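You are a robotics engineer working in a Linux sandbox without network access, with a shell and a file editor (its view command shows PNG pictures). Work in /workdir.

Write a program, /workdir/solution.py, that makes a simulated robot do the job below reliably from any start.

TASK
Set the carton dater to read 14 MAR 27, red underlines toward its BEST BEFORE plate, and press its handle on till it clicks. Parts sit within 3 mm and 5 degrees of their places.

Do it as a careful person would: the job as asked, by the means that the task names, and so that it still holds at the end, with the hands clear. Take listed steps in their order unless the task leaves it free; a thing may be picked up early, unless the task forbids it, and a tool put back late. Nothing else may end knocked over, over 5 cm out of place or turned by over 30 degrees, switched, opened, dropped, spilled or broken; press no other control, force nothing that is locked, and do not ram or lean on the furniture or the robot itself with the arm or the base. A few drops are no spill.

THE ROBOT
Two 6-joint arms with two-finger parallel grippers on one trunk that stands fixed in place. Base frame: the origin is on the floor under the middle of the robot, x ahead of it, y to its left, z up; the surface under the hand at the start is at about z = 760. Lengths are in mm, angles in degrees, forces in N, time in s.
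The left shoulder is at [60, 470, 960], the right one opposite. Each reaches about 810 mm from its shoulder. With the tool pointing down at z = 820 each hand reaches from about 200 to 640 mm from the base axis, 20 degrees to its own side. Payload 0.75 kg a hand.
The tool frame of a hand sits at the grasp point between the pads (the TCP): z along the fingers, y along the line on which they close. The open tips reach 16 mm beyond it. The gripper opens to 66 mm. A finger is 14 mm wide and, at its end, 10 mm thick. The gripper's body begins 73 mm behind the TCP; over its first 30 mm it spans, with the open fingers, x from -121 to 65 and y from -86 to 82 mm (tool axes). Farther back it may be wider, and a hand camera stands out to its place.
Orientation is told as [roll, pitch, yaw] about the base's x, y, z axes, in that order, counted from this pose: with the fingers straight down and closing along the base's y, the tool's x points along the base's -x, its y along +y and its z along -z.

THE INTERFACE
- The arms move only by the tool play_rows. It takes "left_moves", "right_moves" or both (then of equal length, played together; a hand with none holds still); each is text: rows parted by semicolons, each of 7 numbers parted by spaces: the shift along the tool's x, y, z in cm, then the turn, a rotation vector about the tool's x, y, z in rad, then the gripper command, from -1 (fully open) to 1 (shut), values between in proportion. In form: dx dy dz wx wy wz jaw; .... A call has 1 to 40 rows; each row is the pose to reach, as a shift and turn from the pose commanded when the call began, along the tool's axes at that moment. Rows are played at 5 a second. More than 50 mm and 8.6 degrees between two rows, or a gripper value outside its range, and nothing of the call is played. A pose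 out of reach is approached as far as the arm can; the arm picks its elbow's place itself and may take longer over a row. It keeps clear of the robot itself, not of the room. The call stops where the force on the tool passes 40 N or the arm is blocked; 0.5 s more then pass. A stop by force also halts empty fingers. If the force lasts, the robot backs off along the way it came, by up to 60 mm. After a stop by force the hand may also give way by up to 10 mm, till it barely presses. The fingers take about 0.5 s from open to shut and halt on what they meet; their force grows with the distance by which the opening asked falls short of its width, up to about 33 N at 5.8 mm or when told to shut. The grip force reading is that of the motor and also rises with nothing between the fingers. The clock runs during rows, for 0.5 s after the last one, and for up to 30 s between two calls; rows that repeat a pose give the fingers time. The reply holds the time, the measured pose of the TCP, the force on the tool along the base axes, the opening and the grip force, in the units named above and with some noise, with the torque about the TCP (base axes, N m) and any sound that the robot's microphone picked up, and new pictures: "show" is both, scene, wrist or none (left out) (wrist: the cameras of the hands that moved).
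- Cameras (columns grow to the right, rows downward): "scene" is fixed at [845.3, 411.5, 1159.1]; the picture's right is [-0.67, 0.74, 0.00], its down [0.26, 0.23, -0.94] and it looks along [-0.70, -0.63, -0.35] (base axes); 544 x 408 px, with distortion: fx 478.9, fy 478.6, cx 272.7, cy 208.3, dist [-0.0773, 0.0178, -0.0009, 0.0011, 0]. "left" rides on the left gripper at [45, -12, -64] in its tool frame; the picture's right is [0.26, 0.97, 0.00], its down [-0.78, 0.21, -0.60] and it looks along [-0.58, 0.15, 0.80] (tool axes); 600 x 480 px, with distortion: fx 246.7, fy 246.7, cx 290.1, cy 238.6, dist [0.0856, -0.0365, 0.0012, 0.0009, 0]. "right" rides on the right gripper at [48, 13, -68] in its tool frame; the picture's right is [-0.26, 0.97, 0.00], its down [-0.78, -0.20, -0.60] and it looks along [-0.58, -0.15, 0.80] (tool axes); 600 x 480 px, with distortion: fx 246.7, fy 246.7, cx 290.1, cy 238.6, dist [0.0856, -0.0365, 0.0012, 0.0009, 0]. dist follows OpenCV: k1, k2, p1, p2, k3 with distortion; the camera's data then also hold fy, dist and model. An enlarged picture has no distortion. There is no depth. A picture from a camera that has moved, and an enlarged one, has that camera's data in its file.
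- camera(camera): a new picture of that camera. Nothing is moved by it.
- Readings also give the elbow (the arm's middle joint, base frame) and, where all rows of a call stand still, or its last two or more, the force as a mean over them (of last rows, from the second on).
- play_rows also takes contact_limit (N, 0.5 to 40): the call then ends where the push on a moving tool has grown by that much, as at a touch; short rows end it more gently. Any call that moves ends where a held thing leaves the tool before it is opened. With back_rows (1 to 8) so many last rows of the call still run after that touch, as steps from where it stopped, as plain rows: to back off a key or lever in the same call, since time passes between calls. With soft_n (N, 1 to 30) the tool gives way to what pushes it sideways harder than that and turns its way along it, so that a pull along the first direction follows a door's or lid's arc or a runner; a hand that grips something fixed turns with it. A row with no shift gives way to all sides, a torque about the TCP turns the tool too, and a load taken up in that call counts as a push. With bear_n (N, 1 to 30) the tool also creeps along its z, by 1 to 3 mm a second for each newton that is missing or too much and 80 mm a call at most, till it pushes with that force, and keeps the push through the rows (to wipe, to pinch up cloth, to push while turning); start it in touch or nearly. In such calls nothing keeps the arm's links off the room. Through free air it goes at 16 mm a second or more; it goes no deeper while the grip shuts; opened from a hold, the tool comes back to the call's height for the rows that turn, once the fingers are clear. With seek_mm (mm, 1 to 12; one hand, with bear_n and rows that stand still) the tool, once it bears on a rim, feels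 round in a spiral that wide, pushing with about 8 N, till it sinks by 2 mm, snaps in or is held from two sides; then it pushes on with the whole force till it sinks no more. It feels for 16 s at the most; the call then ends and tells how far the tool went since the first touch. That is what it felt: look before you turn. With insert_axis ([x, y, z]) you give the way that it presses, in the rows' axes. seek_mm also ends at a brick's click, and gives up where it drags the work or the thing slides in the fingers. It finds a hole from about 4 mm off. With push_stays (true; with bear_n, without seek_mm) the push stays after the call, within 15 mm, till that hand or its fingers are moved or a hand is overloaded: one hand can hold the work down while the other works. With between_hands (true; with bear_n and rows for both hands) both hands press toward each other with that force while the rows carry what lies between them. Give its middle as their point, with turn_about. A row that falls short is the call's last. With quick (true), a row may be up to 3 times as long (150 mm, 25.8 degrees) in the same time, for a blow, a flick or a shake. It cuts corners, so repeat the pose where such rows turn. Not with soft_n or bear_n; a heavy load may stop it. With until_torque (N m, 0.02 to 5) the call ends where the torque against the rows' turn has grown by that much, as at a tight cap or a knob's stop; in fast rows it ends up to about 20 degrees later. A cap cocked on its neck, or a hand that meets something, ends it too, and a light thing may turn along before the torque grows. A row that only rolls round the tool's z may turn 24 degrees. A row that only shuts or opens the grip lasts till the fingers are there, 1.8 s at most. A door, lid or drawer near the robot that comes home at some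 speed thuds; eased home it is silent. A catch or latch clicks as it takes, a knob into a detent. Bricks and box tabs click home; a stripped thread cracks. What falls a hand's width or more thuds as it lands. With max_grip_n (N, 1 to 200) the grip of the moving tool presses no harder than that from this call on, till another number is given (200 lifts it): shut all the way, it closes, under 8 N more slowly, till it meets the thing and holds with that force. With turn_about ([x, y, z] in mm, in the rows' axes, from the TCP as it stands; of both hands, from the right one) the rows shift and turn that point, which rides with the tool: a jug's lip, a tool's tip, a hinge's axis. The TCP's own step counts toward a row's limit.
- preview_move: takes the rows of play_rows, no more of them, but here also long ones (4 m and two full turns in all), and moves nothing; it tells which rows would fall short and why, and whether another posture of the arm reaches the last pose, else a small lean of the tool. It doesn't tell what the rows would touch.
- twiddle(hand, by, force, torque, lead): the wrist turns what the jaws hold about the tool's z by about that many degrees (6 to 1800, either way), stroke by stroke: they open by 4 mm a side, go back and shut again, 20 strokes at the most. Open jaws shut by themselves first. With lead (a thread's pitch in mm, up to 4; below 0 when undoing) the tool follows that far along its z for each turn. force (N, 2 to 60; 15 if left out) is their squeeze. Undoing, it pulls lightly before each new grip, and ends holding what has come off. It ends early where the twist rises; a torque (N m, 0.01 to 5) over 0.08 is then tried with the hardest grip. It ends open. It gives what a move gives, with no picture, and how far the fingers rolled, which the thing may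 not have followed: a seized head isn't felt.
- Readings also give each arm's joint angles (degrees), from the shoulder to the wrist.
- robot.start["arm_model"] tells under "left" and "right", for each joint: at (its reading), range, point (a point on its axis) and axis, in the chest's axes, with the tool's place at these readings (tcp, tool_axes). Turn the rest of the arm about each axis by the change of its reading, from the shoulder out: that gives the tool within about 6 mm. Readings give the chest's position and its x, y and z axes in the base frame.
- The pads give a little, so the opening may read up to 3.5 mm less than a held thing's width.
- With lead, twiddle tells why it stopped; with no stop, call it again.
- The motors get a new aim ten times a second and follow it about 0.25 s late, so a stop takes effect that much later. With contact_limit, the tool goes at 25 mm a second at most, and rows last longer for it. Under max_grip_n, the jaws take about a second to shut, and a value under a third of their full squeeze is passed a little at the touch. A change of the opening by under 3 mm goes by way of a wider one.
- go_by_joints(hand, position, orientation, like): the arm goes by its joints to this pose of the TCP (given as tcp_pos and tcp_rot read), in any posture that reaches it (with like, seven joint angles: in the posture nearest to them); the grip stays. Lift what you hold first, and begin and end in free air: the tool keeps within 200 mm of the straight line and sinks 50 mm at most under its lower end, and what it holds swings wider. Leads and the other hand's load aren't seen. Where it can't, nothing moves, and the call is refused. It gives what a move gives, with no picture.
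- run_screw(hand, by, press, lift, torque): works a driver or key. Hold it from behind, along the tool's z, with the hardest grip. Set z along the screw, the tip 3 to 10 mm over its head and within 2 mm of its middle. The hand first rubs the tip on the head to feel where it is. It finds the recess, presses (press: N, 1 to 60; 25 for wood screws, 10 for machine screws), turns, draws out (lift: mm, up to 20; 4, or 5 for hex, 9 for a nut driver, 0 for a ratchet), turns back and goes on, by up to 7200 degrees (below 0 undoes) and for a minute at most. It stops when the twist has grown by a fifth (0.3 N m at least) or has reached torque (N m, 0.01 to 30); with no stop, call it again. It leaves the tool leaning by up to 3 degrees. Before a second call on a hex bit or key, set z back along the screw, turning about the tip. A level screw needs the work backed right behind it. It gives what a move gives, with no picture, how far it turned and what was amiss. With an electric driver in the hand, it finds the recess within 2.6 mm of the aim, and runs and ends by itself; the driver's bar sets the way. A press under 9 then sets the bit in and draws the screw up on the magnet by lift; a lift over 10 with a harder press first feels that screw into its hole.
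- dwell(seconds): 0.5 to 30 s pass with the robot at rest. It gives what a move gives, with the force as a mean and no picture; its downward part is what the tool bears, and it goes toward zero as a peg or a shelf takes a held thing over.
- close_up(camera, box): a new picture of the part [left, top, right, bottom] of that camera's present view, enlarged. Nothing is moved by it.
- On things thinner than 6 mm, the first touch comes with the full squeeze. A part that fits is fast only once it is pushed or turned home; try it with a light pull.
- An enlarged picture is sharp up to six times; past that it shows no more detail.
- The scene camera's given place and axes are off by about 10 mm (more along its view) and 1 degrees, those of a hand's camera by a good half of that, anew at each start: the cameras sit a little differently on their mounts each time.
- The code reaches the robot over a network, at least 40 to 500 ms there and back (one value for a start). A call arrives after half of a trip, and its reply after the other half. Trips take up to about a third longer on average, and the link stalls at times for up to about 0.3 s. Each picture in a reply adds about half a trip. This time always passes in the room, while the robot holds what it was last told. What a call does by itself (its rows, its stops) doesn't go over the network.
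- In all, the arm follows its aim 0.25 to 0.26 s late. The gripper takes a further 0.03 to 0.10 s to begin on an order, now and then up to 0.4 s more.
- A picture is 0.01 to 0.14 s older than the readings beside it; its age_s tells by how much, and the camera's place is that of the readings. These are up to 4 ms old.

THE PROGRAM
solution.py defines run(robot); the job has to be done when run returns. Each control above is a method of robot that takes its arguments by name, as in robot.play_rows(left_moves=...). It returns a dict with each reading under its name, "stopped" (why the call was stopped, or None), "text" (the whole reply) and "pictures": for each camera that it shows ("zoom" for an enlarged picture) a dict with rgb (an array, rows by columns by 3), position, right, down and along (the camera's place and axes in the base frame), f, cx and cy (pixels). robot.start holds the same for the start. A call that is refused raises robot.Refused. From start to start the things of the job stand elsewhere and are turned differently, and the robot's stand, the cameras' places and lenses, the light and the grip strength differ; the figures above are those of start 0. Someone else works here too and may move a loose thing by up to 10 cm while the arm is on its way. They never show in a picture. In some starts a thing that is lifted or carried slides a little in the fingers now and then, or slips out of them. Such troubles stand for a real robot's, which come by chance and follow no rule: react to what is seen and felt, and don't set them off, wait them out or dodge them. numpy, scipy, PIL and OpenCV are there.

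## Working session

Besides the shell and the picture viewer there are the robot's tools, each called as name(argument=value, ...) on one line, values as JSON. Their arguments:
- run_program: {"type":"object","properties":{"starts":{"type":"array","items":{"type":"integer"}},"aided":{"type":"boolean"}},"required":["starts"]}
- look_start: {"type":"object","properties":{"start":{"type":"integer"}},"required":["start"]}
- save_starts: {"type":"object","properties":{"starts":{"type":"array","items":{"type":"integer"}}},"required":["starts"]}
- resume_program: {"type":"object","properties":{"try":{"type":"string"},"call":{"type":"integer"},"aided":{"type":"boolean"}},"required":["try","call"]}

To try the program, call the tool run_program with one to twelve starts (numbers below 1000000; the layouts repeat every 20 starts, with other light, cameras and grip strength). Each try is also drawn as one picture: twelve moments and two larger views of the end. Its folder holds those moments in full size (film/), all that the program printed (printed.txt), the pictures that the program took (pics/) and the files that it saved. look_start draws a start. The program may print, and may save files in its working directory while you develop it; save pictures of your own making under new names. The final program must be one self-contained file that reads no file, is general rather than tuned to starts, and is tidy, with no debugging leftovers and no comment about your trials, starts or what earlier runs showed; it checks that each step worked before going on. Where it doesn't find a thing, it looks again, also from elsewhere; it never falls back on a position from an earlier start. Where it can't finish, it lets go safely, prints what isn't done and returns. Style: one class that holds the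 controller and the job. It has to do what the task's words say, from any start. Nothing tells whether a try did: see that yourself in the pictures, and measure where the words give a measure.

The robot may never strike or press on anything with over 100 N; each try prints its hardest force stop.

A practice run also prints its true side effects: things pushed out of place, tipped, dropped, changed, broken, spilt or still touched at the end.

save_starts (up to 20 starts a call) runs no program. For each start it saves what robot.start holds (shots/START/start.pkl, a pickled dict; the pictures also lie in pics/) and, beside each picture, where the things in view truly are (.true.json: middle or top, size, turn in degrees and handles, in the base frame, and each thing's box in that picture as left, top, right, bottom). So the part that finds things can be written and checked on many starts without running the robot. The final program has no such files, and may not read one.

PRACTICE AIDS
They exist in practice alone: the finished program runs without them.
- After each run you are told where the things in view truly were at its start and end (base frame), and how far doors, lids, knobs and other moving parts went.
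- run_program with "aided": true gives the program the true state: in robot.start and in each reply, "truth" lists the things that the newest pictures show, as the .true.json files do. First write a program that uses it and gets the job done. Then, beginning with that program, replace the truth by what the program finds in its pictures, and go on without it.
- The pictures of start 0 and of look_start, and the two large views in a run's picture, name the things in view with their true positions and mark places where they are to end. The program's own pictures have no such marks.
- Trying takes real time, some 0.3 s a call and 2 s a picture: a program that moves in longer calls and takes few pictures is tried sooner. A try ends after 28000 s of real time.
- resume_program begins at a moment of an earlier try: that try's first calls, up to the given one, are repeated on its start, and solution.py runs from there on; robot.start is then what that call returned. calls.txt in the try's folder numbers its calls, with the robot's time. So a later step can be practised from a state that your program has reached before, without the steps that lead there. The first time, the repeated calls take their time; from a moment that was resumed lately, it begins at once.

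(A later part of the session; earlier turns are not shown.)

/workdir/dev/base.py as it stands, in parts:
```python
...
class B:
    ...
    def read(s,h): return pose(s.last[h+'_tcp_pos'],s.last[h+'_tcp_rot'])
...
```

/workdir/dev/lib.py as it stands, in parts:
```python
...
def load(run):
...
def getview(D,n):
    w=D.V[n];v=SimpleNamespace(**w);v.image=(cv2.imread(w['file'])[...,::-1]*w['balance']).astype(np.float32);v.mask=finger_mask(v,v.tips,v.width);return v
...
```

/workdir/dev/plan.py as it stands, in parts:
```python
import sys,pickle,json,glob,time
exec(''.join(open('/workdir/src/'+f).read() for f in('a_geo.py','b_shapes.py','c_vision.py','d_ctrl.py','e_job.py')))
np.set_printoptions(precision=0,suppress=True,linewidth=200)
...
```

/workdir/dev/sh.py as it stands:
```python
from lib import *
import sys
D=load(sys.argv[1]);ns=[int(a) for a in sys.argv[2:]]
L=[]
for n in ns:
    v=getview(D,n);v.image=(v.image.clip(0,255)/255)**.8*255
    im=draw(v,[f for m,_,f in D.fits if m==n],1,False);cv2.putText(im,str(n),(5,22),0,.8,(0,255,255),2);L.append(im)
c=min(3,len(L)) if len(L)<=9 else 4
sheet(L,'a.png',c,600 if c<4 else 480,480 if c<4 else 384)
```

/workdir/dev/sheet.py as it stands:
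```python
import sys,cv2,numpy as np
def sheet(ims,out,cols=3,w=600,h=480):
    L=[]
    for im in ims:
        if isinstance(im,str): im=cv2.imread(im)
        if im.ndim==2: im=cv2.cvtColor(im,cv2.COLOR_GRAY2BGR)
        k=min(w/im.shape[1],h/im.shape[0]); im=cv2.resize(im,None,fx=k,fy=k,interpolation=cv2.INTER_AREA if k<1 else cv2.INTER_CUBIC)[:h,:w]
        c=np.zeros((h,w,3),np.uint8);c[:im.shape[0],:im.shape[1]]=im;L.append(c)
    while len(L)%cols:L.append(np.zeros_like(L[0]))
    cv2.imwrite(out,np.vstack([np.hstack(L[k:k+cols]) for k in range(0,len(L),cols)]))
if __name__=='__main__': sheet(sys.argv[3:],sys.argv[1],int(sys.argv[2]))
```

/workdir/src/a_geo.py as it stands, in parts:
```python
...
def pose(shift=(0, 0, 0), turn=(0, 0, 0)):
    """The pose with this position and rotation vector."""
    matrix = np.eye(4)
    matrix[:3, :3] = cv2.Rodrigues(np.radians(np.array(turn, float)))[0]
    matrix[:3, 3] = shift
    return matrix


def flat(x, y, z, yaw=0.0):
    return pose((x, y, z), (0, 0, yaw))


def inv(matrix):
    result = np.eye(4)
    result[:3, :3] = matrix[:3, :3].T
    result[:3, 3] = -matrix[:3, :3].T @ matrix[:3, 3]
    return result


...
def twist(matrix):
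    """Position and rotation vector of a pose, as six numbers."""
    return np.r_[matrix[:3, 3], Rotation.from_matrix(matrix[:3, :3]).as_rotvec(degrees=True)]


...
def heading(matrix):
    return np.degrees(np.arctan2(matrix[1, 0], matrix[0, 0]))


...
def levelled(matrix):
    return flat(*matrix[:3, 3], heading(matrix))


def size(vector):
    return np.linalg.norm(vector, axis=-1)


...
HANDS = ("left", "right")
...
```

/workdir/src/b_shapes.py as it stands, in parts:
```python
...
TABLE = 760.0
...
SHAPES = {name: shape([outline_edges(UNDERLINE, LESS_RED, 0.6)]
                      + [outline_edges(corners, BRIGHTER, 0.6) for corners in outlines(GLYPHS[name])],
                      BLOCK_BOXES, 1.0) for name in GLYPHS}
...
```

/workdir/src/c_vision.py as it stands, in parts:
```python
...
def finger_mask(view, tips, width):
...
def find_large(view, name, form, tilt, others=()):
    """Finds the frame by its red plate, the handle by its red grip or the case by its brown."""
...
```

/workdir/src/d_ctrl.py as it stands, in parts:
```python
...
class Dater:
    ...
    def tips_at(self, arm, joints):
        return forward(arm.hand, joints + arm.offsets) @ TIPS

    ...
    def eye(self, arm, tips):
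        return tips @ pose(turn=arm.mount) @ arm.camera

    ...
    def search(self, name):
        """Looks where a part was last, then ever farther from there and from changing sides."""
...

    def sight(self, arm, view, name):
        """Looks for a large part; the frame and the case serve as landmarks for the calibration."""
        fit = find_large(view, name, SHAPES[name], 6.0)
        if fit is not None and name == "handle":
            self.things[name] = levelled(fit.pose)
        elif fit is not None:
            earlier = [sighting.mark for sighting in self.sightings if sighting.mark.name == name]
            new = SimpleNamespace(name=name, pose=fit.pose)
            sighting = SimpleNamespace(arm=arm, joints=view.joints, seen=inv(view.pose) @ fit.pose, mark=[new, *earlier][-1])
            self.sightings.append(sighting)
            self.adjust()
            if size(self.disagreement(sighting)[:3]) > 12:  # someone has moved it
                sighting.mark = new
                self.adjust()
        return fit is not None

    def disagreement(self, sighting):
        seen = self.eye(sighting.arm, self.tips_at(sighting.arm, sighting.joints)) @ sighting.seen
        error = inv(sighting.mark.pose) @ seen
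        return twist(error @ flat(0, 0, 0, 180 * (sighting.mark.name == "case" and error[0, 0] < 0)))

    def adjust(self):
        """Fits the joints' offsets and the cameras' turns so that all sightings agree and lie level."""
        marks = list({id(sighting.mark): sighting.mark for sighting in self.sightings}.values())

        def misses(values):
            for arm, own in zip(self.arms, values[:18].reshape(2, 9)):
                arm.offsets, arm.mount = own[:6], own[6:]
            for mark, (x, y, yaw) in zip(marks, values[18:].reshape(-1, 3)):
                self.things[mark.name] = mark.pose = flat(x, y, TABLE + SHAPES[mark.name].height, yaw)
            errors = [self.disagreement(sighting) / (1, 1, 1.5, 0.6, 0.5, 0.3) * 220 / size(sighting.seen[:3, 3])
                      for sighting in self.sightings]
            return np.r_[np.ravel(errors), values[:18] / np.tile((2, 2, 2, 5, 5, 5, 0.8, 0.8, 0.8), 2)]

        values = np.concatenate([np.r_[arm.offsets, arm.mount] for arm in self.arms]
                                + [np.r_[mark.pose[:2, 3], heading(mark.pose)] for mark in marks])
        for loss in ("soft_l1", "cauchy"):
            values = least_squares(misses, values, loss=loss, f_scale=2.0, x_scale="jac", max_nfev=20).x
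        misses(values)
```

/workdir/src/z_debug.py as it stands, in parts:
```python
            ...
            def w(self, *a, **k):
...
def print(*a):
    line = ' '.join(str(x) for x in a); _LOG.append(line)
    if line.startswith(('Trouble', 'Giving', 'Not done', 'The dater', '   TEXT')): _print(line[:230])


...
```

View /workdir/dev/a.png

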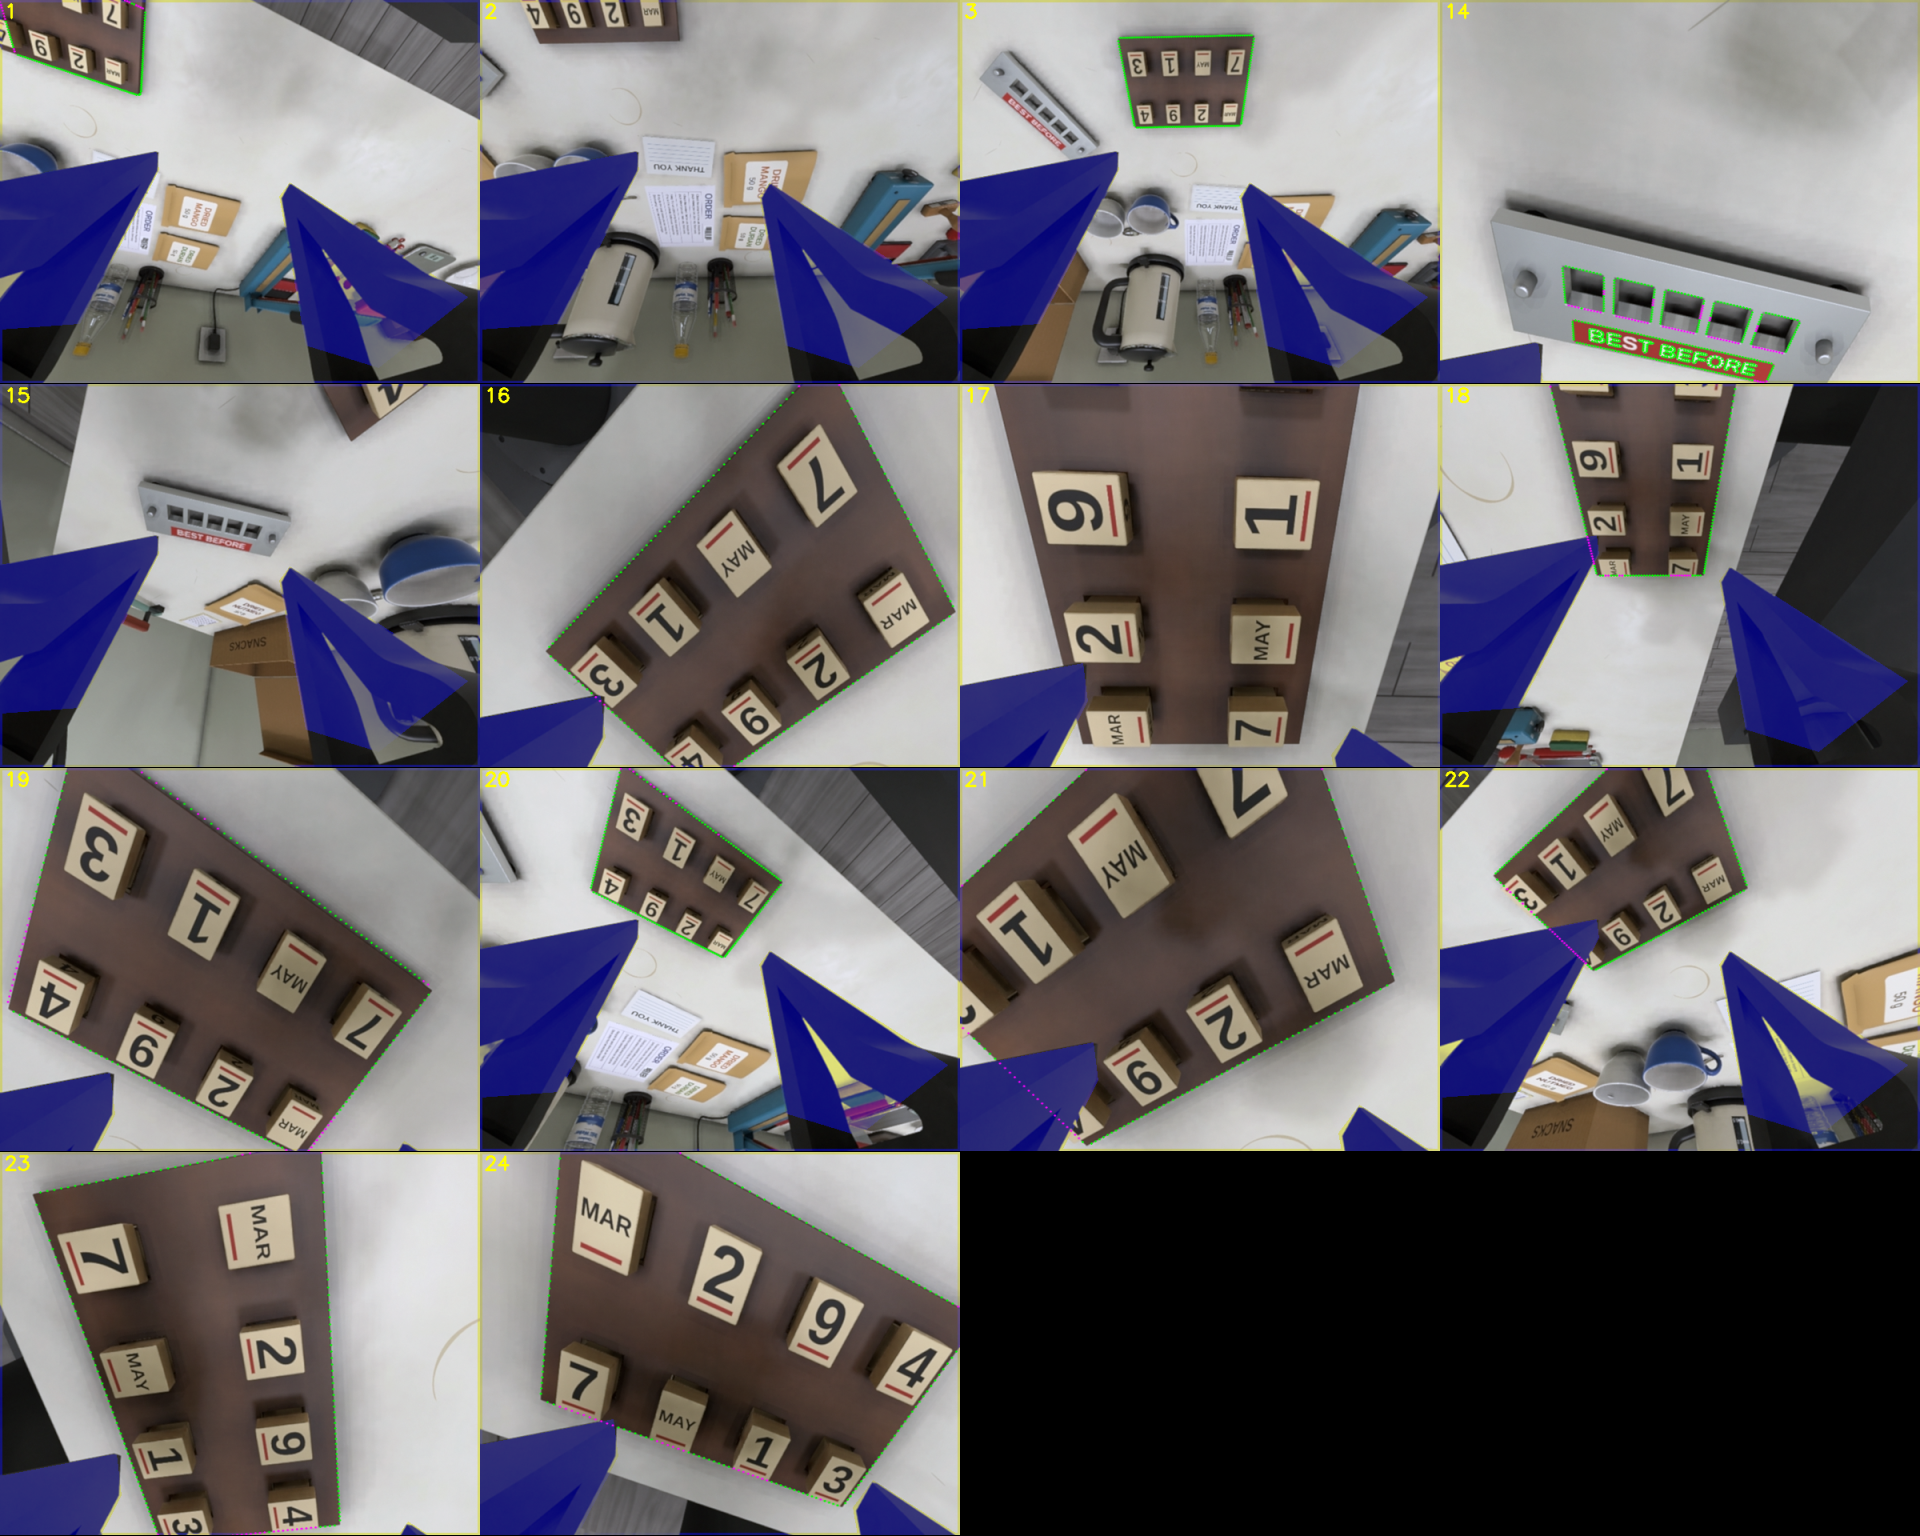

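```bash
cd /workdir/src; python - <<'E'
s=open('d_ctrl.py').read()
a=s.index("    def sight(self, arm, view, name):"); 
s=s[:a]+'''    def sight(self, arm, view, name):
        """Looks for a large part; the frame and the case serve as landmarks for the calibration."""
        fit = find_large(view, name, SHAPES[name], 6.0)
        if fit is None or fit.count < 0.65 * len(fit.edges):
            return False
        if name == "handle":
            self.things[name] = levelled(fit.pose)
            return True
        new = SimpleNamespace(name=name, pose=fit.pose)
        marks = [new] + [sighting.mark for sighting in self.sightings if sighting.mark.name == name]
        sighting = SimpleNamespace(arm=arm, joints=view.joints, seen=inv(view.pose) @ fit.pose, mark=marks[-1])
        self.sightings.append(sighting)
        self.adjust()
        error = self.disagreement(sighting)
        if size(error[:2]) > 10 + abs(error[2]):  # someone has moved it
            sighting.mark, new.pose = new, fit.pose
            self.adjust()
        return True

    def disagreement(self, sighting):
        seen = self.eye(sighting.arm, self.tips_at(sighting.arm, sighting.joints)) @ sighting.seen
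        error = inv(sighting.mark.pose) @ seen
        return twist(error @ flat(0, 0, 0, 180 * (sighting.mark.name == "case" and error[0, 0] < 0)))

    def adjust(self):
        """Fits the joints' offsets and the cameras' turns so that the sightings agree and lie level."""
        marks = list({id(sighting.mark): sighting.mark for sighting in self.sightings}.values())

        def misses(values, tolerance):
            for arm, own in zip(self.arms, values[:18].reshape(2, 9)):
                arm.offsets, arm.mount = own[:6], own[6:]
            for mark, (x, y, yaw) in zip(marks, values[18:].reshape(-1, 3)):
                self.things[mark.name] = mark.pose = flat(x, y, TABLE + SHAPES[mark.name].height, yaw)
            errors = np.array([self.disagreement(sighting) * 220 / size(sighting.seen[:3, 3])
                               for sighting in self.sightings]) / (1, 1, 1.5, 0.6, 0.5, 0.3)
            errors /= (1 + (size(errors)[:, None] / tolerance) ** 2) ** 0.4
            return np.r_[errors.ravel(), values[:18] / np.tile((2, 2, 2, 5, 5, 5, 0.8, 0.8, 0.8), 2)]

        values = np.concatenate([np.zeros(18)] + [np.r_[mark.pose[:2, 3], heading(mark.pose)] for mark in marks])
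        for tolerance in (12.0, 4.0):
            values = least_squares(misses, values, x_scale="jac", max_nfev=12, args=(tolerance,)).x
        misses(values, 4.0)
'''
open('d_ctrl.py','w').write(s)
E
cd ../dev; cat > cal.py <<'E'
from lib import *
import sys,re
exec(open('/workdir/src/d_ctrl.py').read()+open('/workdir/src/e_job.py').read())
def fake(D):
    d=object.__new__(Dater);d.things={};d.traces={};d.fitted=[];d.sightings=[];d.taken_spots=[];d.brink=None;d.clicked=False
    last={w['hand']:w for w in D.views}
    d.arms=[SimpleNamespace(hand=h,offsets=np.zeros(6),mount=np.zeros(3),camera=last[h]['camera'],holds=None,hold=None,width=66.) for h in HANDS]
    return d
def vw(d,D,n):
    v=getview(D,n);arm=d.arms[v.hand=='right'];v.tips=d.tips_at(arm,v.joints);v.pose=d.eye(arm,v.tips);v.mask=finger_mask(v,v.tips,v.width);return arm,v
if __name__=='__main__':
  for r in sys.argv[1:]:
    D=load(r);d=fake(D);log=open(D.dir+'/log.txt').read()
    tend=float(re.search(r'([\d.]+) >> search \[.handle',log).group(1));t0=time.time()
    for n in sorted(D.V):
        if D.V[n]['clock']>tend: break
        for name in('frame','case'):
            arm,v=vw(d,D,n);d.sight(arm,v,name)
    print('==',r,'%.0f s'%(time.time()-t0),{k:(v[:2,3],round(float(heading(v)),1)) for k,v in d.things.items()},'marks',len({id(s.mark) for s in d.sightings}))
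    for a in d.arms: print('  ',a.hand,a.offsets,a.mount,np.array([size(d.disagreement(s)[:3]) for s in d.sightings if s.arm is a]).round(1))
    print('  old',*re.findall(r'offsets (\[.*?\])',log))
E
(python cal.py 017_start21 017_start26 016_start4 016_start7 014_start0 > o1.txt &  python cal.py 014_start2 014_start3 014_start8 015_start9 015_start12 > o2.txt; wait); cat o1.txt o2.txt
```

```text
== 017_start21 90 s {'case': (array([330.57, 117.47]), 90.6), 'frame': (array([ 371.4 , -108.12]), 31.3)} marks 2
   left [-0.76  0.   -0.03  1.2  -0.62 -5.48] [-0.46 -0.38 -0.12] [0.7 0.7 0.3 1.  4.6 0.6 0.4 0.5]
   right [ 0.03  0.46 -0.97 -1.18  1.33 -1.26] [0.33 0.52 0.02] [2.1 0.6 3.  0.4 0.6 0.7 0.7 0.3 0.7]
  old [  0.34   6.08 -14.44   1.81   7.53  -0.47] [-3.22  0.46 -0.97 -1.17  1.31 -1.05]
== 017_start26 86 s {'case': (array([360.51, 132.2 ]), 108.9), 'frame': (array([ 287.69, -189.83]), 84.8)} marks 2
   left [ 0.23 -0.61  0.41 -1.78 -0.39  2.55] [-0.15  0.39  0.03] [1.8 3.6 0.6 2.3 0.3 0.4 0.4 0.4 0.6 0.6]
   right [-0.19 -0.08 -0.35  0.34  1.33 -1.61] [ 0.12 -0.28 -0.  ] [3.4 1.5 0.4 0.3 0.3 0.8 0.5 0.4 0.5]
  old [ 0.27 -0.47  0.21 -1.77 -0.33  2.66] [-0.21 -0.09 -0.35  0.24  1.29 -1.54]
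== 016_start4 91 s {'case': (array([381.46, 157.15]), 109.7), 'frame': (array([349.55, -50.19]), -109.1)} marks 2
   left [ 0.9  -0.34  0.13  0.24  1.86  1.92] [0.27 0.09 0.08] [0.8 3.8 0.5 1.  0.3 0.6 0.3 0.4 0.4 0.7]
   right [ 0.27  0.22 -0.94  0.74 -0.26 -3.37] [ 0.13 -0.15 -0.07] [4.4 4.2 1.2 0.2 0.6 0.7 0.2 0.4 0.5]
  old [ 0.87 -0.22 -0.06  0.26  1.93  1.88] [ 0.23  0.17 -0.84  0.72 -0.31 -3.4 ]
== 016_start7 81 s {'case': (array([379.54, 223.91]), 99.0), 'frame': (array([407.62, -79.35]), -101.8)} marks 2
   left [-1.24  0.52 -1.01  4.34  1.32 -2.38] [-0.13  0.09 -0.04] [1.2 2.3 0.3 1.7 0.5 1.4 0.5 0.5 0.3]
   right [ 1.25  0.69 -1.24 -3.03 -0.06  2.14] [-0.36 -0.46  0.03] [1.2 2.1 2.  0.7 0.6 0.5 0.4 0.5 0.4]
  old [-1.25  0.68 -1.23  4.36  1.42 -2.34] [ 1.2   0.72 -1.29 -3.   -0.02  2.16]
== 014_start0 66 s {'case': (array([394.4 , 107.39]), 74.5), 'frame': (array([ 424.36, -131.87]), 71.6)} marks 2
   left [-0.49  0.32 -0.54  0.9   2.4   0.54] [0.02 0.14 0.03] [0.9 0.2 0.2 1.  0.3 0.2 0.2 0.3 0.3]
   right [ 1.46  0.87 -1.11 -4.55  2.48 -1.8 ] [-0.39  0.34 -0.07] [2.2 0.8 0.5 0.5 0.3 0.5 0.4 0.3]
  old [-0.47  0.29 -0.5   0.9   2.35  0.46] [ 1.45  0.82 -1.02 -4.56  2.41 -1.95]
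== 014_start2 84 s {'case': (array([436.61, 193.19]), 102.9), 'frame': (array([ 457.92, -101.64]), -141.7)} marks 2
   left [-0.32 -0.07 -0.24 -0.52 -1.16 -0.75] [0.3  0.12 0.01] [0.8 0.4 0.9 0.6 0.5 0.4 0.5 0.4 0.2 0.1]
   right [ 0.17  0.31 -0.75 -2.11  1.79  2.94] [-0.61 -0.06  0.04] [3.  2.  0.4 0.7 0.5 0.7 0.2 0.2 0.7]
  old [-0.33 -0.08 -0.24 -0.52 -1.16 -0.75] [ 0.17  0.3  -0.73 -2.1   1.79  2.96]
== 014_start3 89 s {'frame': (array([434.96,  42.13]), -76.6), 'case': (array([349.22, 265.05]), 62.9)} marks 2
   left [ 0.17 -0.03  0.03  0.24 -0.19  0.22] [0.28 0.34 0.07] [1.1 0.5 2.1 1.1 0.5 0.5 0.5 0.7 0.5 0.6 0.3 0.4]
   right [-1.04 -0.03 -0.27  2.59 -0.08  0.09] [-0.04  0.1  -0.03] [1.3 0.8 0.4 0.6 0.1 0.1 0.4 0.5]
  old [ 0.17 -0.02  0.02  0.23 -0.18  0.22] [-1.04 -0.03 -0.27  2.58 -0.07  0.09]
== 014_start8 92 s {'case': (array([443.33, 260.27]), 93.2), 'frame': (array([351.94,  24.92]), -76.1)} marks 2
   left [-1.12  0.23 -0.4   3.16  0.07 -2.82] [0.17 0.29 0.  ] [1.6 0.6 2.1 0.6 1.7 0.9 0.7 0.1 0.3 0.9]
   right [ 1.23  1.51 -1.89 -5.13  1.71  1.18] [ 0.13 -0.1  -0.04] [1.4 2.6 1.1 0.4 0.5 0.8 0.4 0.6]
  old [-1.06  0.21 -0.39  3.15  0.09 -2.85] [ 1.23  1.62 -2.09 -5.1   1.83  1.15]Traceback (most recent call last):
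  File "/workdir/dev/cal.py", line 13, in <module>
    D=load(r);d=fake(D);log=open(D.dir+'/log.txt').read()
                ~~~~^^^
  File "/workdir/dev/cal.py", line 7, in fake
    d.arms=[SimpleNamespace(hand=h,offsets=np.zeros(6),mount=np.zeros(3),camera=last[h]['camera'],holds=None,hold=None,width=66.) for h in HANDS]
                                                                                ~~~~^^^
KeyError: 'left'
```

```bash
cd /workdir/dev; python sh.py 017_start26 26 27 28 32 38 39 40 44 45 46 50 56 57 58 62 63; cp a.png b.png; python sh.py 017_start26 64 68 69 70 51 52
```

```text
(no output)
```

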